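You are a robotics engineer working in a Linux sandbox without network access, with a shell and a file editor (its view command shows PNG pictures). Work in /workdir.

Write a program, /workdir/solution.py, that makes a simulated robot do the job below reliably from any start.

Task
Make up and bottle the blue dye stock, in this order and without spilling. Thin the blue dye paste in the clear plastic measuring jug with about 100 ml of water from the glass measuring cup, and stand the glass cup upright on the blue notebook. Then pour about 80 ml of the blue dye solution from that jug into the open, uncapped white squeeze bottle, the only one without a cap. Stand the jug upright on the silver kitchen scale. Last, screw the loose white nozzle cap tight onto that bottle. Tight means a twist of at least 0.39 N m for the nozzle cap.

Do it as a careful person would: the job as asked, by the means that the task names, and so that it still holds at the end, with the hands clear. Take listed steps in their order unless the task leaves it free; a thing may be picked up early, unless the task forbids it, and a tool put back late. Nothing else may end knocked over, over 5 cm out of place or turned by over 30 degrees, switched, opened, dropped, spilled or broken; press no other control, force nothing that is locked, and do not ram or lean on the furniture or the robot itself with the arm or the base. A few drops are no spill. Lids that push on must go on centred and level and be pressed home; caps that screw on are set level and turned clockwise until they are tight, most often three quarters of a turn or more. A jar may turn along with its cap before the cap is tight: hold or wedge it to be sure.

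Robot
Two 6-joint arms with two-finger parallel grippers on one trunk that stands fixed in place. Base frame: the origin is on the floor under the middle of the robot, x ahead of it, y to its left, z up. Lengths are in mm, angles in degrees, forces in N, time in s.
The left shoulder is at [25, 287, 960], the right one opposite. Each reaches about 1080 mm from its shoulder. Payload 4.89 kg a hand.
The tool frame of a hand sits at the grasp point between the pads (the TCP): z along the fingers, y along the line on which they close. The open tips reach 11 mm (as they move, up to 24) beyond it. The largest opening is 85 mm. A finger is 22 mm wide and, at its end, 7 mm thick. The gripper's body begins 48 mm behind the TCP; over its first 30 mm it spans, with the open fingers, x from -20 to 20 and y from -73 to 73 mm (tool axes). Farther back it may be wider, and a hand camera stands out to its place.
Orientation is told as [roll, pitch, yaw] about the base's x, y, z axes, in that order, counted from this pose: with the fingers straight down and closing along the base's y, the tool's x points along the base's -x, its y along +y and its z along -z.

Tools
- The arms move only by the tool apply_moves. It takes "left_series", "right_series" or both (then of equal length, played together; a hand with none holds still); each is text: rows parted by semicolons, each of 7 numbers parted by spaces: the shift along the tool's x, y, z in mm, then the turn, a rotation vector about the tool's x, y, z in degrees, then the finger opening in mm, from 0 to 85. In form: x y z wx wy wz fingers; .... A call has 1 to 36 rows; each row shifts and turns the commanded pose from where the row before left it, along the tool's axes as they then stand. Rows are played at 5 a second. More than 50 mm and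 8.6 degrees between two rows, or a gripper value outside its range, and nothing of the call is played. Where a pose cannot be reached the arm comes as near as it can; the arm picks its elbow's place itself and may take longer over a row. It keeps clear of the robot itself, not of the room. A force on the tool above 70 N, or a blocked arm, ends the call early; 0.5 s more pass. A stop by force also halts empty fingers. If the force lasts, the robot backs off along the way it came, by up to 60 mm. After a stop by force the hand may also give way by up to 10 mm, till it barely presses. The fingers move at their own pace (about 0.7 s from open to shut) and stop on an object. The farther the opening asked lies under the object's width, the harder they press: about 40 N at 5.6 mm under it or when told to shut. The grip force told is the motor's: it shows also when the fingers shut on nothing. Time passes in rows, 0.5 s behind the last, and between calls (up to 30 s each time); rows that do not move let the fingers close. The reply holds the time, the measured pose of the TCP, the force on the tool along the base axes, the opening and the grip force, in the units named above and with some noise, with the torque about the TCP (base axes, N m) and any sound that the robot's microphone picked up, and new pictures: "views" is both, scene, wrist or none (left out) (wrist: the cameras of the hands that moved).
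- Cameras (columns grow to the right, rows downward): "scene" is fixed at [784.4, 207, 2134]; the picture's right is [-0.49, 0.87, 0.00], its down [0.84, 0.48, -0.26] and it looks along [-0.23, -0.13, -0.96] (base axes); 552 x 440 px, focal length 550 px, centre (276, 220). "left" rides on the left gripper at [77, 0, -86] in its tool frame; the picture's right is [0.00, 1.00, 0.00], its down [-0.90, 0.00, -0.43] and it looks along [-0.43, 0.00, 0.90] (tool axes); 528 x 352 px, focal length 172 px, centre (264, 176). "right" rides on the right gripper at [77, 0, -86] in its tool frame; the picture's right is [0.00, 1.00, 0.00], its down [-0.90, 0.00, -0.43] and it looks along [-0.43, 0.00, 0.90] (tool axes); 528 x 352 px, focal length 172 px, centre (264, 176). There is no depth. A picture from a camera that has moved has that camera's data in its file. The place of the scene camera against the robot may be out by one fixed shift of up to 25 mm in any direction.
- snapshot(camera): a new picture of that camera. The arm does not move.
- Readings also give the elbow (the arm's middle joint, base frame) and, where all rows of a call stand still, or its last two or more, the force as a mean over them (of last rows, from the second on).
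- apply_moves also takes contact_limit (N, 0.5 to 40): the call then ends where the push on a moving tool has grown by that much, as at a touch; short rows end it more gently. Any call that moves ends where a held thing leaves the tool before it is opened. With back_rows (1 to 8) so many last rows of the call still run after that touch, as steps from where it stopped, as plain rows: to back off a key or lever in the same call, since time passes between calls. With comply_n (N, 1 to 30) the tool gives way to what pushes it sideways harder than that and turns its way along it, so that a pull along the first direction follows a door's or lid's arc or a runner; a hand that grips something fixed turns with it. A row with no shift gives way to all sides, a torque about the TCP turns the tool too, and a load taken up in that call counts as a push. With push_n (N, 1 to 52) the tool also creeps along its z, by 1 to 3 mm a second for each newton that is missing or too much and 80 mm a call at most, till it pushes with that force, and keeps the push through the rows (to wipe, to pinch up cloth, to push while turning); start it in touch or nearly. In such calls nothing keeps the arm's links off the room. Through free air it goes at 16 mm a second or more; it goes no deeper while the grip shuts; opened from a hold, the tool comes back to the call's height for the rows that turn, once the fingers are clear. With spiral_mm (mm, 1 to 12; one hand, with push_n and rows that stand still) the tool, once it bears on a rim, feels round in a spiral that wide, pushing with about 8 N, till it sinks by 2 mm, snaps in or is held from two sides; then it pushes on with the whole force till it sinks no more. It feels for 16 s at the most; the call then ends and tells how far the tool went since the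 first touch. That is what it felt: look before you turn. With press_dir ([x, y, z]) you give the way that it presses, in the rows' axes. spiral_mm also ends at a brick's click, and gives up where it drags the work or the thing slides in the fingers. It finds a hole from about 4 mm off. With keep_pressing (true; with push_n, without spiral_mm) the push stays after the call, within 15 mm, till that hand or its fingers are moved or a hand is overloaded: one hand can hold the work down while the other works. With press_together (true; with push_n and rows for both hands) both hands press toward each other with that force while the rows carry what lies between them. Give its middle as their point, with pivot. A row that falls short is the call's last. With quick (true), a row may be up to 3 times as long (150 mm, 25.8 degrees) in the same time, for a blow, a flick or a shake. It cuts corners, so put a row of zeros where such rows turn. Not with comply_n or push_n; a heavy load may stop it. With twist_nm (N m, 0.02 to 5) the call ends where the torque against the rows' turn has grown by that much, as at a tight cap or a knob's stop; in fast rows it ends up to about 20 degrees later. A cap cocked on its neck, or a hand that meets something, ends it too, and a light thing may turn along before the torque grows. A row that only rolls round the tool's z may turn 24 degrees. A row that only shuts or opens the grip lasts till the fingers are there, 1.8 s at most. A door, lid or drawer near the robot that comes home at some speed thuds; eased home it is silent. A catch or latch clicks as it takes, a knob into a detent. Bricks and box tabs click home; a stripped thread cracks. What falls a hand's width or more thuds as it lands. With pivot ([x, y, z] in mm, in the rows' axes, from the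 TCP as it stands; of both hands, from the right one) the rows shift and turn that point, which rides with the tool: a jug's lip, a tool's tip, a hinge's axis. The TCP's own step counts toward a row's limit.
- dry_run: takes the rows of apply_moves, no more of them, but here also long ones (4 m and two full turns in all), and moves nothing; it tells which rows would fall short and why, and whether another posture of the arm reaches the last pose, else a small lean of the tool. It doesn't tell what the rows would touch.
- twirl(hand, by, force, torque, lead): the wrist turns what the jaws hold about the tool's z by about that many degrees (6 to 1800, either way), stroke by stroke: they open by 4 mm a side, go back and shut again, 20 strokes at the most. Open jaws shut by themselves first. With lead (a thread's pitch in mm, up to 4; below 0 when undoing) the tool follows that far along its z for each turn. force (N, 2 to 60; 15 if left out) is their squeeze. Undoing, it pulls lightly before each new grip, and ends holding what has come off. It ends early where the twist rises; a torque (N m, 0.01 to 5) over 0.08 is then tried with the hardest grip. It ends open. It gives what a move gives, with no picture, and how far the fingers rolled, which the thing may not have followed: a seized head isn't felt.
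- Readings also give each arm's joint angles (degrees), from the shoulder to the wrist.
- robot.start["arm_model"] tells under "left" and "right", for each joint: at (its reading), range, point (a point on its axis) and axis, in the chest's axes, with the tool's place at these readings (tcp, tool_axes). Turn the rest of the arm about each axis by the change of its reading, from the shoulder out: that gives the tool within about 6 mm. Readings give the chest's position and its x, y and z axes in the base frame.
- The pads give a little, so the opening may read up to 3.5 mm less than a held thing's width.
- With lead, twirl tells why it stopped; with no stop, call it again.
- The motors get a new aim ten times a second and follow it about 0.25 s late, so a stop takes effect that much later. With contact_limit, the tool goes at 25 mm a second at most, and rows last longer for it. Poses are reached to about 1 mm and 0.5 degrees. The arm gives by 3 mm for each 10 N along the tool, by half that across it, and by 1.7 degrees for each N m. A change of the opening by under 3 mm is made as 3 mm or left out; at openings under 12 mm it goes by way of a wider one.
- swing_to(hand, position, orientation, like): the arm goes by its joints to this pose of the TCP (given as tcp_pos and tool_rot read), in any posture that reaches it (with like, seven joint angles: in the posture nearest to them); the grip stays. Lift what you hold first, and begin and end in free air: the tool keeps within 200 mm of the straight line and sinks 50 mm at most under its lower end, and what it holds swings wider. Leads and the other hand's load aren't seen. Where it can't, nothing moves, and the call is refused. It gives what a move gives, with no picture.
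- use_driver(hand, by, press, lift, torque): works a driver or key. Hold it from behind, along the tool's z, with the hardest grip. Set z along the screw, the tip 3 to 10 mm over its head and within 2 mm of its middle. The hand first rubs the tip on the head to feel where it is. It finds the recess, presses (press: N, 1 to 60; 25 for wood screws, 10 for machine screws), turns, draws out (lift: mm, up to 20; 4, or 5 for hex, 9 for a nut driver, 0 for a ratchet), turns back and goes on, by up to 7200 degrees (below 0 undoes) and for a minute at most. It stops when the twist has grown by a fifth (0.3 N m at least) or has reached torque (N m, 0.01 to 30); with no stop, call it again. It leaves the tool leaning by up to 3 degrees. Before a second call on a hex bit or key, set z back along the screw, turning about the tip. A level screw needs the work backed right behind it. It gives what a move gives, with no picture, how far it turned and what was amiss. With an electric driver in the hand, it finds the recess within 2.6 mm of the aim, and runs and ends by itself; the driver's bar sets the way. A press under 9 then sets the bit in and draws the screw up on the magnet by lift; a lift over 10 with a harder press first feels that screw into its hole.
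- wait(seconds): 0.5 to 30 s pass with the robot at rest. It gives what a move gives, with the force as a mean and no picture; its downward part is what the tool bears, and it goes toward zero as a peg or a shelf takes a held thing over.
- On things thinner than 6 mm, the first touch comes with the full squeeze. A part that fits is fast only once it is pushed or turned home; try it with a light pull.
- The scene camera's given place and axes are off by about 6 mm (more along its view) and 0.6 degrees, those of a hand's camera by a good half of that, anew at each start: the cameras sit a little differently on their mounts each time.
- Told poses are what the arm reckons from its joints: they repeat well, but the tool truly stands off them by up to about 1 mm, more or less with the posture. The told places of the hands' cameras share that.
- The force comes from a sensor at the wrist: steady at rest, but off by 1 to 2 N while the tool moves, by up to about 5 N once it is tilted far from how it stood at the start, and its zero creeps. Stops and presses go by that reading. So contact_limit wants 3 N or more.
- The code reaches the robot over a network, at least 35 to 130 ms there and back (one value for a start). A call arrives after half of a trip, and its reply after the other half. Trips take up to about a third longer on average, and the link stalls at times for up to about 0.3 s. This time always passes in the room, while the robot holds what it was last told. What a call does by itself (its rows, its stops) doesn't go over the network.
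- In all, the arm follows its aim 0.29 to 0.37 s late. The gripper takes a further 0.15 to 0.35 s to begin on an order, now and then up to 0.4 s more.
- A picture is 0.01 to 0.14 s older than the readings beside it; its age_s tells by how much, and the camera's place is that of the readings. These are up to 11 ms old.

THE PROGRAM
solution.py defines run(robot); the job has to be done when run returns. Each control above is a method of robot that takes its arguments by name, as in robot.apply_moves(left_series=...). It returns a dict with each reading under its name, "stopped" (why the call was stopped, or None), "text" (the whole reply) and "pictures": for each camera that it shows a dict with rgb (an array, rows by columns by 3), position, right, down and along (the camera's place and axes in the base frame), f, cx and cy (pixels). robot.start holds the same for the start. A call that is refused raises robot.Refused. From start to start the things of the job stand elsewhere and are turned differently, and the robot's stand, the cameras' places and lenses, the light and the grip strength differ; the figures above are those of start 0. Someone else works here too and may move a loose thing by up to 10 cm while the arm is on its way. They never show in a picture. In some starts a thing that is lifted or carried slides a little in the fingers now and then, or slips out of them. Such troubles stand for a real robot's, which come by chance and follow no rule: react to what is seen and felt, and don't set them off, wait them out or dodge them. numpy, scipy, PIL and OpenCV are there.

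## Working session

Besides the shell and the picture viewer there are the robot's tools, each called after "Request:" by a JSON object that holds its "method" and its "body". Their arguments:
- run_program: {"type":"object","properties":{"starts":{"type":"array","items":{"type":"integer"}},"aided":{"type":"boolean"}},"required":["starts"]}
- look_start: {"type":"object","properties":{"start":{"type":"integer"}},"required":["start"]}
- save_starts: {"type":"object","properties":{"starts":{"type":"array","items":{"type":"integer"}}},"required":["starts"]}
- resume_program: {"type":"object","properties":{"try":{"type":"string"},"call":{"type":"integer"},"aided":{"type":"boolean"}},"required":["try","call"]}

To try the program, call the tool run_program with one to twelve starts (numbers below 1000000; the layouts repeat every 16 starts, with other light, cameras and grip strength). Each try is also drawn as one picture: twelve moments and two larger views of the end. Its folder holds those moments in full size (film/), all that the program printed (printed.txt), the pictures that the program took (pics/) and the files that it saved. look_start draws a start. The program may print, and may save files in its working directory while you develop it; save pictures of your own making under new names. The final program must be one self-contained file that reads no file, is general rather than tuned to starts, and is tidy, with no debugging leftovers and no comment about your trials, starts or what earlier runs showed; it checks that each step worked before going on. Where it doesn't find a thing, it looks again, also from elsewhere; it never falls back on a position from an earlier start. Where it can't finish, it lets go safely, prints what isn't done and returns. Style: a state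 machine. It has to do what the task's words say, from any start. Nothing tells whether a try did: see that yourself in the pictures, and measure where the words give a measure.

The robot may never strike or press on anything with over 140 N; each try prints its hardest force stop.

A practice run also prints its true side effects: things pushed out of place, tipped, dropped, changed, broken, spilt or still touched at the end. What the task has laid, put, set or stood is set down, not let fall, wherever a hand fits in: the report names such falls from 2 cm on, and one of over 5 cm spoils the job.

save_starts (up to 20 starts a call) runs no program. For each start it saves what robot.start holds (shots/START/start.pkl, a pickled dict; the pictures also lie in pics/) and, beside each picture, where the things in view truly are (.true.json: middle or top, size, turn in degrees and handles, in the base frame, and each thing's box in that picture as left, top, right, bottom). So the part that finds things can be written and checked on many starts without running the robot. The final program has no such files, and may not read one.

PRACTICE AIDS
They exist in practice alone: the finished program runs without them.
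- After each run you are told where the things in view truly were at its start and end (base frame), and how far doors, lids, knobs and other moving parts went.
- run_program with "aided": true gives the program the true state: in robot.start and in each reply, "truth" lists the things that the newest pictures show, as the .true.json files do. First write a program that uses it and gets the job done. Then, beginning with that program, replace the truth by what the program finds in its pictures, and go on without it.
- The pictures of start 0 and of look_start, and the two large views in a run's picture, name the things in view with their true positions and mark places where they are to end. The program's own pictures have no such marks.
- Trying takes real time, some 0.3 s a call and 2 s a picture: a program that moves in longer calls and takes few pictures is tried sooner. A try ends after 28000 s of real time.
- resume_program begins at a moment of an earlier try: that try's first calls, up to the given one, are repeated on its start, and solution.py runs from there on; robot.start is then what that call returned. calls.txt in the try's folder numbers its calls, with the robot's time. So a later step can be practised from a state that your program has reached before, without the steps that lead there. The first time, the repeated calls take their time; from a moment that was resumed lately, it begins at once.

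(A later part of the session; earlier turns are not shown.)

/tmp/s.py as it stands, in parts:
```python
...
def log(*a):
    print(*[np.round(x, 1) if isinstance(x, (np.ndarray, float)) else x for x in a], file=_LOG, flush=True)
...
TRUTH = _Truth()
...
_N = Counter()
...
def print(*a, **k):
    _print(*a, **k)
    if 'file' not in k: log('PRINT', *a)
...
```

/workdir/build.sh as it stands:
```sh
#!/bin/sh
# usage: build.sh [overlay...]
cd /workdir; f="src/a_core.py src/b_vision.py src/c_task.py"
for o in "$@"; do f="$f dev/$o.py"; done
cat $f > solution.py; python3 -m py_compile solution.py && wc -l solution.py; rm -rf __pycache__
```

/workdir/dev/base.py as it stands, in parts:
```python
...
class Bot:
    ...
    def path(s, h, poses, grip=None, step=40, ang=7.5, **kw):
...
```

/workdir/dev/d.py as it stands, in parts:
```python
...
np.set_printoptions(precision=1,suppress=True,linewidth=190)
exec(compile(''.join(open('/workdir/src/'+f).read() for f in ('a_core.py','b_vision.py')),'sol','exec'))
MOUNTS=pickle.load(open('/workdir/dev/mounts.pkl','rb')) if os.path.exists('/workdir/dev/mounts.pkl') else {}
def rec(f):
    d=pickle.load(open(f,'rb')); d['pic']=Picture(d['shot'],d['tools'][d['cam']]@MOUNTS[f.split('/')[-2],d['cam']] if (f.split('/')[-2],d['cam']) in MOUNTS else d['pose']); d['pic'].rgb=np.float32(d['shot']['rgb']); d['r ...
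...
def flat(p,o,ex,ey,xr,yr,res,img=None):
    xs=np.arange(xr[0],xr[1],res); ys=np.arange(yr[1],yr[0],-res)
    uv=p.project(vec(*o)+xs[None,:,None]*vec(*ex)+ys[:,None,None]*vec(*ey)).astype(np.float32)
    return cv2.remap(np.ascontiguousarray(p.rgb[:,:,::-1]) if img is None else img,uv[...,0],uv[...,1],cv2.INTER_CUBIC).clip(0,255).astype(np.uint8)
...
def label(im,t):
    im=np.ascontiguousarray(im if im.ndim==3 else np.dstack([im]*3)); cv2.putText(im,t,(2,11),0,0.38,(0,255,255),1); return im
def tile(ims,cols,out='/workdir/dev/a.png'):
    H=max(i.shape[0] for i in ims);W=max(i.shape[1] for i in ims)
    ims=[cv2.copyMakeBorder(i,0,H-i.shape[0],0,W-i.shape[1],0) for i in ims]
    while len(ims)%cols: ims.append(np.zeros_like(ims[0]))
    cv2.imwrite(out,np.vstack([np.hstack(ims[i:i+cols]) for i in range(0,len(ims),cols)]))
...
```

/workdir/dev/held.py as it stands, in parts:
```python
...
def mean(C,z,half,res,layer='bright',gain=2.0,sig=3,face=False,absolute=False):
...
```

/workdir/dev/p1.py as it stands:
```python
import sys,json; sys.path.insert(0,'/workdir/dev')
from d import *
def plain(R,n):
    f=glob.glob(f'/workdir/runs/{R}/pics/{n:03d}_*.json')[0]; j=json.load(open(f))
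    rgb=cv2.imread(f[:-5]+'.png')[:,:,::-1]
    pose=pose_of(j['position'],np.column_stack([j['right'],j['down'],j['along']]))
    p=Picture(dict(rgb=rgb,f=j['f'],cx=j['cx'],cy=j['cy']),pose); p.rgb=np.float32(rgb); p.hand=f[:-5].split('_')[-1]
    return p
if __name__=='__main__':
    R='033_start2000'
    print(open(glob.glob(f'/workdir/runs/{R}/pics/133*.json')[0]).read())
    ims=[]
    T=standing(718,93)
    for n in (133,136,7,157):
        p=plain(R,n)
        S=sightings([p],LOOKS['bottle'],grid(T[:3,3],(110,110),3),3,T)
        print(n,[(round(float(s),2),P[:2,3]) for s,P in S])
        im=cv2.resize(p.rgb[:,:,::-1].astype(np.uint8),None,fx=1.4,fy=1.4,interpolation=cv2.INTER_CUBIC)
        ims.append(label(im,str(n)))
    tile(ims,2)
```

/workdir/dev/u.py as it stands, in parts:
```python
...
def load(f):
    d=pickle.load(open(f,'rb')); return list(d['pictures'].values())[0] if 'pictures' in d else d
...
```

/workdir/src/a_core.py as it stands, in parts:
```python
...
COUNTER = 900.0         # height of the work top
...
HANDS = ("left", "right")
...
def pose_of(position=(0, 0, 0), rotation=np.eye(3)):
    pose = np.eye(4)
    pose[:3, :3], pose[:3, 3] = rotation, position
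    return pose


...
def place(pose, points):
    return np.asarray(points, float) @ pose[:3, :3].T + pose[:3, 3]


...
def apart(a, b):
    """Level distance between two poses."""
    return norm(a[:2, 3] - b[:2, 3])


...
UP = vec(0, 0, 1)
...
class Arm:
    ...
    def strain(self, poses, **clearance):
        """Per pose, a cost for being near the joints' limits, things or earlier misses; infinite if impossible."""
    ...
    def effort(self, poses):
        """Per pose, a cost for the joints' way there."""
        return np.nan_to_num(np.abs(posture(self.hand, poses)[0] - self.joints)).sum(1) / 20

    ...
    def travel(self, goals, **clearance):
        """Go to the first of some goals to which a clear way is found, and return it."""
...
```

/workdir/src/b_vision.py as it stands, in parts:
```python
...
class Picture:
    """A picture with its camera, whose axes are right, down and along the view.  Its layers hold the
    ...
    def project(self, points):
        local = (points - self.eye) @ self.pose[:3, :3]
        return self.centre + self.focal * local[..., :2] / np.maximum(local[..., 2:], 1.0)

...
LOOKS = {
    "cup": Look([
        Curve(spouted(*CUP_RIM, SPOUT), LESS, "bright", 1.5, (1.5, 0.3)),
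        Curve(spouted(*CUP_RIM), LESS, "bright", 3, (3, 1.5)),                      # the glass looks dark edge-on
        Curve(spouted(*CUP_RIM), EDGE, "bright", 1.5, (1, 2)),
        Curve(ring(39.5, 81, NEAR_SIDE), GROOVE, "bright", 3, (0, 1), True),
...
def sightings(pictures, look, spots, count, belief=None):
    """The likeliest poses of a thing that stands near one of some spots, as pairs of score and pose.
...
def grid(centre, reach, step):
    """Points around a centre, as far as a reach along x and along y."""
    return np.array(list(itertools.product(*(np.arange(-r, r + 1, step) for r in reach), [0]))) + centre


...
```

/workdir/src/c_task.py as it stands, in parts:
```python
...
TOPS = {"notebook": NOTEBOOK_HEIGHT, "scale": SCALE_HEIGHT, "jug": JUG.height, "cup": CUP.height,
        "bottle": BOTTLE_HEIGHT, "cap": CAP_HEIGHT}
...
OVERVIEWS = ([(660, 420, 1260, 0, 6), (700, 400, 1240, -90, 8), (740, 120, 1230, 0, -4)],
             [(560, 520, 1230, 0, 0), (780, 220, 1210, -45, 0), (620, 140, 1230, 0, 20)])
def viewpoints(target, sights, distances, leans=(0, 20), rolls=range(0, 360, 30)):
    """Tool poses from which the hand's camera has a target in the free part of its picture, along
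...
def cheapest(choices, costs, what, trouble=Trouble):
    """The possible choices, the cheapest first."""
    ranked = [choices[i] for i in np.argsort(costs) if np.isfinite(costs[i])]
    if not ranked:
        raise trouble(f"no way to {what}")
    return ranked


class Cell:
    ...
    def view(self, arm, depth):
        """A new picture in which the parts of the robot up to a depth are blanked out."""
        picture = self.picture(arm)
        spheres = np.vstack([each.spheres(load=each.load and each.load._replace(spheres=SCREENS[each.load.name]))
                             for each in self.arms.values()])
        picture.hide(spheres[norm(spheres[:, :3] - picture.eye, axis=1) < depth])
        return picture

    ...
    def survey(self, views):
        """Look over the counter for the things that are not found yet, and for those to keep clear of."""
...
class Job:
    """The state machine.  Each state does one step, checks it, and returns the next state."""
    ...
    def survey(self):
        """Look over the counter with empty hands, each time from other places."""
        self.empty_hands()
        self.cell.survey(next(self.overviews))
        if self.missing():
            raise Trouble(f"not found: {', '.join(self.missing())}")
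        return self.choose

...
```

```bash
cd /workdir && export OMP_NUM_THREADS=1 OPENBLAS_NUM_THREADS=1 && cat > dev/p5.py <<'E'
import sys; sys.path.insert(0,'/workdir/dev')
from d import *
for R in sorted(glob.glob('/workdir/runs/032_*'))[:12]:
  F=sorted(glob.glob(R+'/[0-9]*_pour.pkl')); D=[pickle.load(open(f,'rb')) for f in F]; o=[]
  for a,b in zip(D,D[1:]):
    if a['cam']==b['cam'] and norm(a['pose']-b['pose'])<0.5:
        A,B=(cv2.blur(np.float32(x['shot']['rgb']).mean(2),(5,5)) for x in (a,b)); ok=(A>60)&(A<220)
        if abs(B.mean()/A.mean()-1)>0.02:
            h,e=np.histogram(np.log(B/A)[ok],np.arange(-0.2,0.2,0.004)); o.append('mean %+.3f gain %+.3f'%(np.log(B.mean()/A.mean()),e[h.argmax()]+0.002))
  print(R[-9:],o)
E
python3 dev/p5.py; ls -d runs/0[23]*/ | sed 's/_start.*//' | uniq -c | tr '\n' ' '; for r in runs/02[4-9]* runs/03*; do ls $r/*.pkl >/dev/null 2>&1 && echo -n "${r#runs/} "; done
```

```text
start1003 ['mean -0.030 gain -0.042', 'mean +0.073 gain +0.070', 'mean +0.046 gain +0.038', 'mean +0.026 gain +0.018', 'mean -0.080 gain -0.082', 'mean -0.031 gain -0.038', 'mean +0.050 gain +0.046', 'mean +0.103 gain +0.098', 'mean -0.024 gain -0.010', 'mean +0.056 gain +0.066', 'mean -0.059 gain -0.066', 'mean +0.045 gain +0.050', 'mean -0.049 gain -0.054']
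start1021 ['mean -0.188 gain -0.002', 'mean +0.110 gain +0.098', 'mean -0.047 gain -0.046', 'mean -0.022 gain -0.026', 'mean +0.033 gain +0.026', 'mean -0.077 gain -0.078', 'mean +0.068 gain +0.058', 'mean +0.060 gain +0.078', 'mean -0.035 gain -0.030', 'mean -0.039 gain -0.038', 'mean -0.049 gain -0.046', 'mean +0.092 gain +0.090', 'mean -0.023 gain -0.022', 'mean -0.075 gain -0.074']
start1022 ['mean -0.156 gain +0.030', 'mean -0.059 gain -0.078', 'mean +0.078 gain +0.066', 'mean -0.042 gain -0.050', 'mean +0.062 gain +0.058', 'mean +0.038 gain +0.014', 'mean -0.057 gain -0.062', 'mean +0.029 gain +0.042', 'mean -0.074 gain -0.070', 'mean +0.087 gain +0.086', 'mean -0.090 gain -0.086', 'mean +0.075 gain +0.074', 'mean -0.074 gain -0.074']
start1023 ['mean -0.030 gain -0.034', 'mean +0.058 gain +0.050', 'mean -0.052 gain -0.050', 'mean +0.106 gain +0.106', 'mean -0.104 gain -0.102', 'mean +0.028 gain +0.018', 'mean -0.028 gain -0.010', 'mean -0.049 gain -0.046', 'mean +0.100 gain +0.098', 'mean -0.036 gain -0.034', 'mean -0.078 gain -0.078', 'mean +0.144 gain +0.142']
start1024 ['mean -0.211 gain -0.058', 'mean +0.079 gain +0.062', 'mean -0.041 gain -0.046', 'mean +0.064 gain +0.058', 'mean -0.061 gain -0.062', 'mean +0.086 gain +0.086', 'mean +0.043 gain +0.042', 'mean -0.076 gain -0.070', 'mean +0.076 gain +0.078', 'mean -0.099 gain -0.098', 'mean +0.052 gain +0.050']
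start1025 ['mean -0.041 gain -0.062', 'mean +0.023 gain +0.018', 'mean +0.078 gain +0.074', 'mean -0.098 gain -0.102', 'mean +0.055 gain +0.054', 'mean +0.050 gain +0.050', 'mean -0.079 gain -0.090', 'mean +0.065 gain +0.074', 'mean +0.059 gain +0.078', 'mean +0.024 gain +0.026', 'mean -0.145 gain -0.138', 'mean +0.208 gain +0.194', 'mean -0.138 gain -0.138', 'mean +0.117 gain +0.118']
start1026 ['mean -0.254 gain -0.086', 'mean +0.037 gain +0.026', 'mean -0.149 gain +0.022', 'mean +0.064 gain +0.042', 'mean -0.023 gain -0.030', 'mean +0.026 gain +0.030', 'mean +0.091 gain +0.082', 'mean -0.031 gain -0.030', 'mean -0.040 gain -0.038', 'mean -0.072 gain -0.070', 'mean +0.053 gain +0.050', 'mean -0.121 gain -0.130', 'mean +0.030 gain +0.034', 'mean -0.097 gain -0.102', 'mean +0.078 gain +0.082', 'mean -0.048 gain -0.050', 'mean +0.028 gain +0.030']
start1027 ['mean -0.124 gain -0.054', 'mean +0.112 gain +0.102', 'mean -0.027 gain -0.026', 'mean +0.022 gain +0.022', 'mean -0.096 gain -0.098', 'mean +0.164 gain +0.174', 'mean -0.044 gain -0.050', 'mean -0.077 gain -0.094', 'mean +0.080 gain +0.078', 'mean +0.025 gain +0.026', 'mean -0.119 gain -0.110', 'mean +0.022 gain +0.022', 'mean +0.078 gain +0.078', 'mean +0.022 gain +0.022', 'mean -0.092 gain -0.086', 'mean +0.151 gain +0.146']
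start1028 ['mean -0.148 gain +0.030', 'mean +0.046 gain +0.042', 'mean -0.037 gain -0.042', 'mean +0.104 gain +0.098', 'mean -0.065 gain -0.066', 'mean +0.127 gain +0.118', 'mean -0.086 gain -0.086', 'mean +0.042 gain +0.038', 'mean -0.023 gain -0.022', 'mean -0.092 gain -0.086', 'mean +0.070 gain +0.070', 'mean -0.032 gain -0.034', 'mean +0.073 gain +0.074', 'mean -0.037 gain -0.038']
start1029 ['mean -0.113 gain +0.062', 'mean +0.029 gain +0.018', 'mean +0.020 gain +0.018', 'mean -0.080 gain -0.086', 'mean +0.047 gain +0.050', 'mean +0.083 gain +0.078', 'mean -0.167 gain -0.170', 'mean +0.120 gain +0.106', 'mean +0.086 gain +0.082', 'mean +0.192 gain +0.178', 'mean -0.059 gain -0.054', 'mean -0.036 gain -0.030', 'mean +0.027 gain +0.026', 'mean -0.035 gain -0.034', 'mean -0.089 gain -0.086']
start1030 ['mean +0.061 gain +0.078', 'mean -0.072 gain -0.050', 'mean -0.074 gain -0.058', 'mean +0.077 gain +0.114', 'mean -0.148 gain -0.118', 'mean +0.022 gain +0.054', 'mean -0.075 gain -0.070', 'mean +0.044 gain +0.042', 'mean -0.066 gain -0.066', 'mean +0.040 gain +0.042', 'mean +0.025 gain +0.026', 'mean -0.026 gain -0.026', 'mean -0.043 gain -0.042']
start1031 ['mean -0.072 gain -0.054', 'mean +0.112 gain +0.118', 'mean -0.042 gain -0.030', 'mean -0.025 gain -0.010', 'mean -0.098 gain -0.058', 'mean +0.029 gain +0.062', 'mean -0.076 gain -0.042', 'mean +0.025 gain +0.034', 'mean +0.071 gain +0.070', 'mean +0.059 gain +0.086', 'mean +0.061 gain +0.070', 'mean -0.128 gain -0.134', 'mean +0.063 gain +0.066', 'mean +0.134 gain +0.162', 'mean -0.071 gain -0.094', 'mean -0.051 gain -0.054']
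      1 runs/020       1 runs/021      12 runs/022       1 runs/023       8 runs/024       2 runs/025       4 runs/026       3 runs/027      10 runs/028      12 runs/029      12 runs/030       4 runs/031      12 runs/032      12 runs/033 024_start80 024_start82 024_start83 024_start84 024_start86 024_start89 024_start92 024_start95 025_start82 025_start83 026_start66 026_start80 026_start84 026_start92 027_start66 027_start83 027_start92 028_start100 028_start102 028_start103 028_start105 028_start108 028_start109 028_start111 028_start96 028_start98 028_start99 029_start1000 029_start1001 029_start1002 029_start1003 029_start1004 029_start1005 029_start1006 029_start1007 029_start1009 029_start1011 029_start1013 029_start1014 030_start1001 030_start1003 030_start1008 030_start1010 030_start1012 030_start1014 030_start1015 030_start1016 030_start1017 030_start1018 030_start1019 030_start1020 031_start1003 031_start201 031_start202 031_start204 032_start1003 032_start1021 032_start1022 032_start1023 032_start1024 032_start1025 032_start1026 032_start1027 032_start1028 032_start1029 032_start1030 032_start1031 
```

```bash
cd /workdir && export OMP_NUM_THREADS=1 OPENBLAS_NUM_THREADS=1 && cat > dev/p6.py <<'E'
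import sys; sys.path.insert(0,'/workdir/dev')
from p1 import *
def floor(f):
    j=json.load(open(f[:-4]+'.json')); rgb=cv2.imread(f)[:,:,::-1]
    pose=pose_of(j['position'],np.column_stack([j['right'],j['down'],j['along']]))
    p=Picture(dict(rgb=rgb,f=j['f'],cx=j['cx'],cy=j['cy']),pose)
    pts=grid((300,pose[1,3],0),(100,500),20); uv=p.project(pts).astype(int)
    ok=(uv[:,0]>0)&(uv[:,0]<528)&(uv[:,1]>0)&(uv[:,1]<352)
    return np.median(rgb[uv[ok,1],uv[ok,0]].mean(1))
if __name__=='__main__':
    v={(d.split('/')[-1],h):floor(d+f'/pics/000_{h}.png') for d in sorted(glob.glob('/workdir/shots/3???'))+['/workdir/runs/033_start2000','/workdir/runs/024_start95','/workdir/runs/032_start1025'] for h in HANDS}
    for h in HANDS:
        a=np.array([x for k,x in v.items() if k[1]==h]); m=np.median(a); print(h,m,np.percentile(a/m,[0,5,25,75,95,100]).round(2).tolist())
        print({k[0]:round(x/m,2) for k,x in v.items() if k[1]==h and (x/m>1.17 or 'start' in k[0] or k[0] in ('3014','3092','3056'))})
E
python3 dev/p6.py
cat > dev/p7.py <<'E'
# every search of some runs again, with the picture brightened
import sys; sys.path.insert(0,'/workdir/dev')
from d import *
import re
def bright(d,g):
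    s=dict(d['shot']); rgb=np.float32(s['rgb']); s['rgb']=np.clip(rgb*g,0,255); p=Picture(s,d['pose']); p.rgb=np.float32(s['rgb']); return p
def level(R,cam):
    """how bright the counter is for this camera, from its overviews"""
    v=[]
    for f in sorted(glob.glob(f'{R}/00[1-6]_{cam}*.pkl')):
        d=pickle.load(open(f,'rb')); p=Picture(d['shot'],d['pose']); uv=p.project(grid((700,0,COUNTER),(180,450),10)).astype(int)
        ok=(uv[:,0]>0)&(uv[:,0]<528)&(uv[:,1]>0)&(uv[:,1]<190); v.append(np.percentile(d['shot']['rgb'][uv[ok,1],uv[ok,0]].mean(1),50))
    return np.mean(v)
def cases(R):
    L=[l.split() for l in open(R+'/log.txt') if l.startswith('  see') and 'survey' not in l]
    for l in L:
        if 'NONE' in l: continue
        f=glob.glob(f'{R}/{int(l[1]):03d}_*.pkl')[0]; yield f,l[2],l[3]
if __name__=='__main__':
    for R in sorted(glob.glob('/workdir/runs/032*')+glob.glob('/workdir/runs/030*')+glob.glob('/workdir/runs/024_start95')): print(R[-13:],[round(level(R,c)) for c in HANDS],end='; ')
E
python3 dev/p7.py
```

```text
left 50.333333333333336 [0.67, 0.82, 0.94, 1.07, 1.25, 1.58]
{'3007': np.float64(1.19), '3011': np.float64(1.25), '3014': np.float64(1.58), '3031': np.float64(1.25), '3046': np.float64(1.25), '3056': np.float64(0.97), '3092': np.float64(1.49), '3093': np.float64(1.23), '3094': np.float64(1.17), '3097': np.float64(1.25), '033_start2000': np.float64(1.05), '024_start95': np.float64(1.37), '032_start1025': np.float64(0.98)}
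right 54.666666666666664 [0.59, 0.81, 0.92, 1.08, 1.23, 1.37]
{'3014': np.float64(1.15), '3020': np.float64(1.19), '3023': np.float64(1.23), '3028': np.float64(1.27), '3038': np.float64(1.21), '3040': np.float64(1.26), '3041': np.float64(1.18), '3056': np.float64(1.04), '3067': np.float64(1.22), '3081': np.float64(1.24), '3092': np.float64(0.78), '3097': np.float64(1.26), '033_start2000': np.float64(0.92), '024_start95': np.float64(0.96), '032_start1025': np.float64(1.37)}
s/024_start95 [184, 193]; 030_start1001 [170, 198]; 030_start1003 [180, 171]; 030_start1008 [175, 214]; 030_start1010 [188, 203]; 030_start1012 [149, 190]; 030_start1014 [140, 184]; 030_start1015 [144, 170]; 030_start1016 [156, 236]; 030_start1017 [151, 203]; 030_start1018 [162, 193]; 030_start1019 [165, 215]; 030_start1020 [166, 194]; 032_start1003 [181, 172]; 032_start1021 [175, 178]; 032_start1022 [159, 193]; 032_start1023 [159, 184]; 032_start1024 [168, 199]; 032_start1025 [165, 238]; 032_start1026 [179, 185]; 032_start1027 [119, 171]; 032_start1028 [154, 180]; 032_start1029 [161, 183]; 032_start1030 [150, 196]; 032_start1031 [156, 185]; 
```

```bash
cd /workdir && export OMP_NUM_THREADS=1 OPENBLAS_NUM_THREADS=1 && cat > dev/p8.py <<'E'
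import sys; sys.path.insert(0,'/workdir/dev')
from p7 import *
import d as D, time
from collections import defaultdict
def build():
    C=[]
    for R in sorted(glob.glob('/workdir/runs/032*'))[:12]:
        lv={c:level(R,c)/{'left':163,'right':188}[c] for c in HANDS}
        for f,what,name in cases(R):
            d=pickle.load(open(f,'rb')); B=d['things'][name]; p=bright(d,1)
            s,T=sightings([p],LOOKS[name],grid(B[:3,3],(12,12),LOOKS[name].step),1,B)[0]
            C.append((f,what,name,T,lv[d['cam']]))
    pickle.dump(C,open('/workdir/dev/cases.pk','wb'))
if not os.path.exists('/workdir/dev/cases.pk'): build()
C=pickle.load(open('/workdir/dev/cases.pk','rb'))
def test(names,gains=(1,1.2,1.4),reach=40,make=bright):
    out=defaultdict(list)
    for f,what,name,T,lv in C:
        if name not in names: continue
        d=pickle.load(open(f,'rb'))
        for g in gains:
            p=make(d,max(1,g/lv) if g>1 else 1)
            s,P=sightings([p],LOOKS[name],grid(T[:3,3]+(1,1,0),(reach,reach),LOOKS[name].step),2,T)[0]
            out[name,what,g].append((s,apart(P,T)))
    for k,v in sorted(out.items()):
        v=np.array(v); print(*k,'n',len(v),'ok',((v[:,0]>LOOKS[k[0]].least)&(v[:,1]<4)).sum(),'place ok',(v[:,1]<4).sum(),'score min/med %.2f %.2f'%(v[:,0].min(),np.median(v[:,0])),'err med %.1f'%np.median(v[:,1]))
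if __name__=='__main__': test(sys.argv[1].split())
E
time python3 dev/p8.py 'bottle cap jug cup scale notebook'
```

```text
bottle pour/confirm 1 n 24 ok 24 place ok 24 score min/med 0.47 0.57 err med 0.0
bottle pour/confirm 1.2 n 24 ok 23 place ok 24 score min/med 0.22 0.55 err med 0.5
bottle pour/confirm 1.4 n 24 ok 16 place ok 24 score min/med 0.07 0.38 err med 0.7
bottle pour/inspect 1 n 13 ok 13 place ok 13 score min/med 0.37 0.49 err med 0.0
bottle pour/inspect 1.2 n 13 ok 8 place ok 11 score min/med 0.07 0.35 err med 0.4
bottle pour/inspect 1.4 n 13 ok 1 place ok 7 score min/med -0.02 0.12 err med 2.8
bottle seat_cap/hold_bottle/confirm 1 n 12 ok 12 place ok 12 score min/med 0.35 0.47 err med 0.0
bottle seat_cap/hold_bottle/confirm 1.2 n 12 ok 12 place ok 12 score min/med 0.35 0.45 err med 0.1
bottle seat_cap/hold_bottle/confirm 1.4 n 12 ok 11 place ok 12 score min/med 0.22 0.39 err med 0.9
bottle seat_cap/inspect 1 n 24 ok 24 place ok 24 score min/med 0.45 0.60 err med 0.0
bottle seat_cap/inspect 1.2 n 24 ok 23 place ok 24 score min/med 0.25 0.53 err med 0.1
bottle seat_cap/inspect 1.4 n 24 ok 21 place ok 24 score min/med 0.22 0.49 err med 0.4
cap fetch/inspect 1 n 12 ok 12 place ok 12 score min/med 0.52 0.64 err med 0.0
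cap fetch/inspect 1.2 n 12 ok 9 place ok 12 score min/med 0.11 0.53 err med 0.1
cap fetch/inspect 1.4 n 12 ok 4 place ok 11 score min/med 0.03 0.15 err med 0.8
cap fetch/take/confirm 1 n 12 ok 12 place ok 12 score min/med 0.41 0.59 err med 0.0
cap fetch/take/confirm 1.2 n 12 ok 12 place ok 12 score min/med 0.38 0.51 err med 0.4
cap fetch/take/confirm 1.4 n 12 ok 10 place ok 10 score min/med 0.24 0.36 err med 1.9
cup fetch/inspect 1 n 14 ok 14 place ok 14 score min/med 0.65 0.75 err med 0.0
cup fetch/inspect 1.2 n 14 ok 14 place ok 14 score min/med 0.64 0.75 err med 0.1
cup fetch/inspect 1.4 n 14 ok 14 place ok 14 score min/med 0.65 0.75 err med 0.1
cup fetch/take/confirm 1 n 14 ok 14 place ok 14 score min/med 0.44 0.54 err med 0.0
cup fetch/take/confirm 1.2 n 14 ok 14 place ok 14 score min/med 0.44 0.54 err med 0.0
cup fetch/take/confirm 1.4 n 14 ok 14 place ok 14 score min/med 0.45 0.53 err med 0.1
cup stand/inspect 1 n 12 ok 12 place ok 12 score min/med 0.46 0.56 err med 0.1
cup stand/inspect 1.2 n 12 ok 12 place ok 12 score min/med 0.47 0.56 err med 0.1
cup stand/inspect 1.4 n 12 ok 12 place ok 12 score min/med 0.47 0.56 err med 0.1
jug fetch/inspect 1 n 14 ok 14 place ok 14 score min/med 0.53 0.67 err med 0.0
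jug fetch/inspect 1.2 n 14 ok 14 place ok 14 score min/med 0.53 0.62 err med 0.2
jug fetch/inspect 1.4 n 14 ok 14 place ok 14 score min/med 0.45 0.53 err med 0.5
jug fetch/take/confirm 1 n 14 ok 14 place ok 14 score min/med 0.56 0.68 err med 0.0
jug fetch/take/confirm 1.2 n 14 ok 14 place ok 14 score min/med 0.59 0.65 err med 0.1
jug fetch/take/confirm 1.4 n 14 ok 14 place ok 14 score min/med 0.49 0.61 err med 0.5
jug pour/confirm 1 n 26 ok 26 place ok 26 score min/med 0.43 0.71 err med 0.0
jug pour/confirm 1.2 n 26 ok 26 place ok 26 score min/med 0.40 0.71 err med 0.0
jug pour/confirm 1.4 n 26 ok 25 place ok 26 score min/med 0.28 0.71 err med 0.1
jug pour/inspect 1 n 13 ok 13 place ok 13 score min/med 0.70 0.74 err med 0.0
jug pour/inspect 1.2 n 13 ok 13 place ok 13 score min/med 0.63 0.71 err med 0.1
jug pour/inspect 1.4 n 13 ok 13 place ok 13 score min/med 0.52 0.62 err med 0.2
jug stand/inspect 1 n 12 ok 12 place ok 12 score min/med 0.62 0.66 err med 0.0
jug stand/inspect 1.2 n 12 ok 12 place ok 12 score min/med 0.57 0.66 err med 0.2
jug stand/inspect 1.4 n 12 ok 12 place ok 12 score min/med 0.45 0.56 err med 0.4
notebook stand/scout/confirm 1 n 12 ok 12 place ok 12 score min/med 0.86 0.88 err med 0.0
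notebook stand/scout/confirm 1.2 n 12 ok 12 place ok 12 score min/med 0.86 0.88 err med 0.1
notebook stand/scout/confirm 1.4 n 12 ok 12 place ok 12 score min/med 0.80 0.88 err med 0.2
scale stand/scout/confirm 1 n 12 ok 12 place ok 12 score min/med 0.30 0.41 err med 0.1
scale stand/scout/confirm 1.2 n 12 ok 11 place ok 11 score min/med 0.28 0.35 err med 0.6
scale stand/scout/confirm 1.4 n 12 ok 2 place ok 3 score min/med 0.15 0.23 err med 9.8
real	1m50.201s
user	1m48.255s
sys	0m1.746s
```

```bash
cd /workdir && cat > dev/e3.py <<'E'

def _experiment(robot):
    job = Job(robot); cell = job.cell
    cell.survey(OVERVIEWS[0])
    for n in TOPS:
        if n in TRUTH.seen:
            T = TRUTH.pose(n); T[2, 3] = COUNTER
            print(n, 'survey', np.round((cell.things[n] - T)[:2, 3], 1) if n in cell.things else None); cell.things[n] = T
    arm = cell.arms['left']
    for name in ('bottle', 'cap'):
        for sight, dist in [((0, 90), 130), ((0, 90), 90)] + [((h, d), r) for h in range(0, 360, 60) for d, r in ((62, 150), (40, 190))]:
            poses, costs = viewpoints(place(cell.things[name], (0, 0, TOPS[name] * (0.7 if sight[1] < 90 else 1))), [sight], (dist, dist + 40, dist + 90))
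            costs += arm.strain(poses) + arm.effort(poses)
            try: arm.travel(cheapest(poses, costs, 'look')[:4])
            except Trouble as t: log('skip', name, sight); continue
            cell.view(arm, 250); log('shot', _N['pic'], name, sight[0], sight[1])
_run = _experiment
E
./build.sh logger e3
```

```text
1726 solution.py
```

Request:
{"method": "run_program", "body": {"starts": [3014,3092,2000], "aided": true}}

```text
start 3014: the program ran to its end; ended at 155 s after 68 calls; force stops 0; side effects: none; picture: runs/039_start3014/film.png
truly, at the start (base frame, mm): glass measuring cup middle [781.0, 231.0, 943.0], turned -11.0 degrees; plastic measuring jug middle [665.0, -61.0, 956.0], turned -149.0 degrees; notebook middle [726.0, 422.0, 906.0], turned 60.0 degrees; squeeze bottle middle [790.0, 142.0, 981.0], turned 85.0 degrees; kitchen scale pan top [748.0, -360.0, 918.0], turned -90.0 degrees
truly, at the end (base frame, mm): glass measuring cup middle [781.0, 231.0, 943.0], turned -11.0 degrees; plastic measuring jug middle [665.0, -61.0, 956.0], turned -149.0 degrees; notebook middle [726.0, 422.0, 906.0], turned 60.0 degrees; squeeze bottle middle [790.0, 142.0, 981.0], turned 85.0 degrees; kitchen scale pan top [748.0, -360.0, 918.0], turned -90.0 degrees; nozzle cap middle [1007.0, 269.0, 1068.0], turned -90.0 degrees; nozzle cap middle [890.0, 130.0, 917.0], turned -90.0 degrees; dye jar lid middle [902.0, 300.0, 951.0], turned -34.0 degrees; nozzle cap middle [1017.0, 86.0, 1068.0], turned 51.0 degrees; squeeze bottle middle [1007.0, 269.0, 981.0], turned -90.0 degrees; nozzle tip cover middle [1017.0, 86.0, 1080.0], turned 51.0 degrees; nozzle cap middle [1064.0, 171.0, 1068.0], turned 4.0 degrees; squeeze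 bottle middle [1017.0, 86.0, 981.0], turned 51.0 degrees; nozzle tip cover middle [1064.0, 171.0, 1080.0], turned 4.0 degrees; dye jar middle [902.0, 300.0, 927.0], turned -34.0 degrees; squeeze bottle middle [1064.0, 171.0, 981.0], turned 4.0 degrees
truly, parts that move: upper box flap turns from -30 (shut) to 168 (open) degrees: 0 at the start, 0 to 0 on the way, 0 at the end; near side box flap turns from -178 (shut) to 20 (open) degrees: 0 at the start, 0 to 0 on the way, 0 at the end; eighth-teaspoon measure turns from -70 (shut) to 70 (open) degrees: -0 at the start, -0 to -0 on the way, -0 at the end; kitchen scale tare button slides from 0 (shut) to 2 (open) mm: -0 at the start, -0 to -0 on the way, -0 at the end; spoon ring turns from -40 (shut) to 40 (open) degrees: -0 at the start, -0 to -0 on the way, -0 at the end
notebook survey [2.8 1.5]
scale survey [ 2.1 -0.2]
jug survey [ 2.3 -0.2]
cup survey [ 1.3 -0.3]
bottle survey [ 4.1 -0.6]
cap survey [5.8 0. ]

start 3092: the program ran to its end; ended at 158 s after 77 calls; force stops 0; side effects: none; picture: runs/039_start3092/film.png
truly, at the start (base frame, mm): glass measuring cup middle [698.0, 277.0, 943.0], turned 104.0 degrees; plastic measuring jug middle [615.0, -111.0, 956.0], turned -149.0 degrees; notebook middle [680.0, 430.0, 906.0], turned -90.0 degrees; squeeze bottle middle [749.0, 115.0, 981.0], turned -25.0 degrees; kitchen scale pan top [698.0, -410.0, 918.0], turned -90.0 degrees; blue-handled spoon middle [612.0, 105.0, 906.0], turned 73.0 degrees; ringed tablespoon measure middle [648.0, -56.0, 905.0], turned 166.0 degrees
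truly, at the end (base frame, mm): glass measuring cup middle [698.0, 277.0, 943.0], turned 104.0 degrees; plastic measuring jug middle [615.0, -111.0, 956.0], turned -149.0 degrees; notebook middle [680.0, 430.0, 906.0], turned -90.0 degrees; squeeze bottle middle [749.0, 115.0, 981.0], turned -25.0 degrees; kitchen scale pan top [698.0, -410.0, 918.0], turned -90.0 degrees; dye jar lid middle [852.0, 250.0, 951.0], turned -34.0 degrees; nozzle cap middle [957.0, 219.0, 1068.0], turned -90.0 degrees; squeeze bottle middle [957.0, 219.0, 981.0], turned -90.0 degrees; nozzle tip cover middle [957.0, 219.0, 1080.0], turned -90.0 degrees; dye jar middle [852.0, 250.0, 927.0], turned -34.0 degrees; nozzle cap middle [840.0, 80.0, 917.0], turned -90.0 degrees; nozzle cap middle [1014.0, 121.0, 1068.0], turned 4.0 degrees; squeeze bottle middle [1014.0, 121.0, 981.0], turned 4.0 degrees; nozzle tip cover middle [1014.0, 121.0, 1080.0], turned 4.0 degrees; nozzle cap middle [967.0, 36.0, 1068.0], turned 51.0 degrees; squeeze bottle middle [967.0, 36.0, 981.0], turned 51.0 degrees
truly, parts that move: upper box flap turns from -30 (shut) to 168 (open) degrees: 0 at the start, 0 to 0 on the way, 0 at the end; kitchen scale tare button slides from 0 (shut) to 2 (open) mm: -0 at the start, -0 to -0 on the way, -0 at the end; eighth-teaspoon measure turns from -70 (shut) to 70 (open) degrees: -0 at the start, -0 to -0 on the way, -0 at the end; spoon ring turns from -40 (shut) to 40 (open) degrees: -0 at the start, -0 to -0 on the way, -0 at the end; near side box flap turns from -178 (shut) to 20 (open) degrees: 0 at the start, 0 to 0 on the way, 0 at the end
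notebook survey [-0.1 -4.1]
scale survey [-0.4  0.8]
jug survey [ 1.4 -1.3]
cup survey [-0.1  0. ]
bottle survey None
cap survey None

start 2000: the program ran to its end; ended at 149 s after 71 calls; force stops 0; side effects: none; picture: runs/039_start2000/film.png
truly, at the start (base frame, mm): glass measuring cup middle [675.0, 285.0, 943.0], turned -177.0 degrees; plastic measuring jug middle [565.0, -61.0, 956.0], turned -149.0 degrees; notebook middle [606.0, 467.0, 906.0], turned 51.0 degrees; squeeze bottle middle [718.0, 93.0, 981.0], turned -86.0 degrees; kitchen scale pan top [648.0, -360.0, 918.0], turned -90.0 degrees; ringed tablespoon measure middle [598.0, -6.0, 905.0], turned 166.0 degrees
truly, at the end (base frame, mm): glass measuring cup middle [675.0, 285.0, 943.0], turned -177.0 degrees; plastic measuring jug middle [565.0, -61.0, 956.0], turned -149.0 degrees; notebook middle [606.0, 467.0, 906.0], turned 51.0 degrees; squeeze bottle middle [718.0, 93.0, 981.0], turned -86.0 degrees; kitchen scale pan top [648.0, -360.0, 918.0], turned -90.0 degrees; nozzle cap middle [907.0, 269.0, 1068.0], turned -90.0 degrees; nozzle cap middle [790.0, 130.0, 917.0], turned -90.0 degrees; nozzle cap middle [917.0, 86.0, 1068.0], turned 51.0 degrees; dye jar lid middle [802.0, 300.0, 951.0], turned -34.0 degrees; squeeze bottle middle [907.0, 269.0, 981.0], turned -90.0 degrees; nozzle tip cover middle [917.0, 86.0, 1080.0], turned 51.0 degrees; nozzle cap middle [964.0, 171.0, 1068.0], turned 4.0 degrees; squeeze bottle middle [917.0, 86.0, 981.0], turned 51.0 degrees; nozzle tip cover middle [964.0, 171.0, 1080.0], turned 4.0 degrees; dye jar middle [802.0, 300.0, 927.0], turned -34.0 degrees; squeeze bottle middle [964.0, 171.0, 981.0], turned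 4.0 degrees
truly, parts that move: upper box flap turns from -30 (shut) to 168 (open) degrees: 0 at the start, 0 to 0 on the way, 0 at the end; near side box flap turns from -178 (shut) to 20 (open) degrees: 0 at the start, 0 to 0 on the way, 0 at the end; kitchen scale tare button slides from 0 (shut) to 2 (open) mm: -0 at the start, -0 to -0 on the way, -0 at the end; dial turns from 0 (shut) to 355 (open) degrees: 0 at the start, 0 to 0 on the way, 0 at the end; spoon ring turns from -40 (shut) to 40 (open) degrees: -0 at the start, -0 to -0 on the way, -0 at the end; eighth-teaspoon measure turns from -70 (shut) to 70 (open) degrees: -0 at the start, -0 to -0 on the way, -0 at the end
notebook survey [4.7 2.8]
scale survey [-1.4  4.5]
jug survey [1.7 0.5]
cup survey [-1.4  1.6]
bottle survey [ 1.2 -0. ]
cap survey [1.7 0.5]
```

```bash
cd /workdir && export OMP_NUM_THREADS=1 OPENBLAS_NUM_THREADS=1 && cat > dev/p9.py <<'E'
import sys; sys.path.insert(0,'/workdir/dev')
from d import *
def shots(R,name):
    for l in open(R+'/log.txt'):
        l=l.split()
        if l[0]=='shot' and l[2]==name: yield rec(glob.glob(f'{R}/{int(l[1]):03d}_*.pkl')[0]),int(l[3]),int(l[4])
RUNS=sorted(glob.glob('/workdir/runs/039*'))
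if __name__=='__main__':
  ims=[]
  for name in ('bottle','cap'):
    for R in RUNS:
        row=[]
        for d,h,dip in shots(R,name):
            p=d['pic']; T=d['things'][name]
            s,P=sightings([p],LOOKS[name],grid(T[:3,3],(30,30),3),1,T)[0]
            c=place(T,(0,0,TOPS[name]*0.55)); v=c-p.eye; v/=norm(v); ex=np.cross(v,UP+(0.001,0,0)); ex/=norm(ex); ey=np.cross(ex,v); r=95 if name=='bottle' else 45
            im=flat(p,c,ex,ey,(-r*0.7,r*0.7),(-r,r),r/80); im=label(im,f'{h}/{dip}'); cv2.putText(im,'%.2f e%.0f'%(s,apart(P,T)),(2,152),0,0.45,(0,0,255),1); row.append(im)
        ims+=row+[np.zeros_like(row[0])]*(14-len(row))
  tile(ims,14)
E
python3 dev/p9.py
```

```text
Traceback (most recent call last):
  File "/workdir/dev/p9.py", line 16, in <module>
    c=place(T,(0,0,TOPS[name]*0.55)); v=c-p.eye; v/=norm(v); ex=np.cross(v,UP+(0.001,0,0)); ex/=norm(ex); ey=np.cross(ex,v); r=95 if name=='bottle' else 45
                   ^^^^
NameError: name 'TOPS' is not defined
```

View /workdir/dev/a.png

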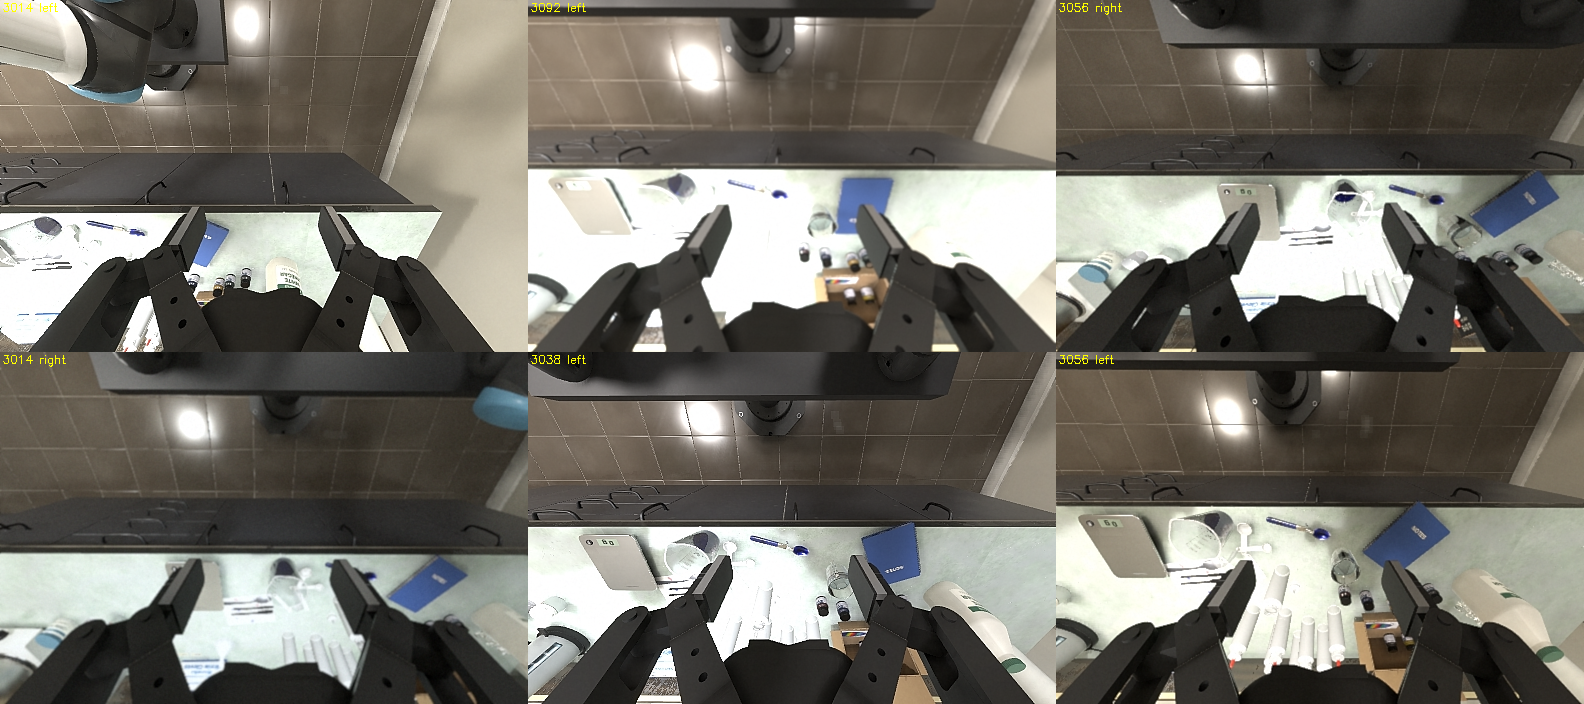

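```bash
cd /workdir && export OMP_NUM_THREADS=1 OPENBLAS_NUM_THREADS=1 && sed -i "s/for f in ('a_core.py','b_vision.py'))/for f in ('a_core.py','b_vision.py','c_task.py'))/" dev/d.py && python3 dev/p9.py
```

```text
(no output)
```

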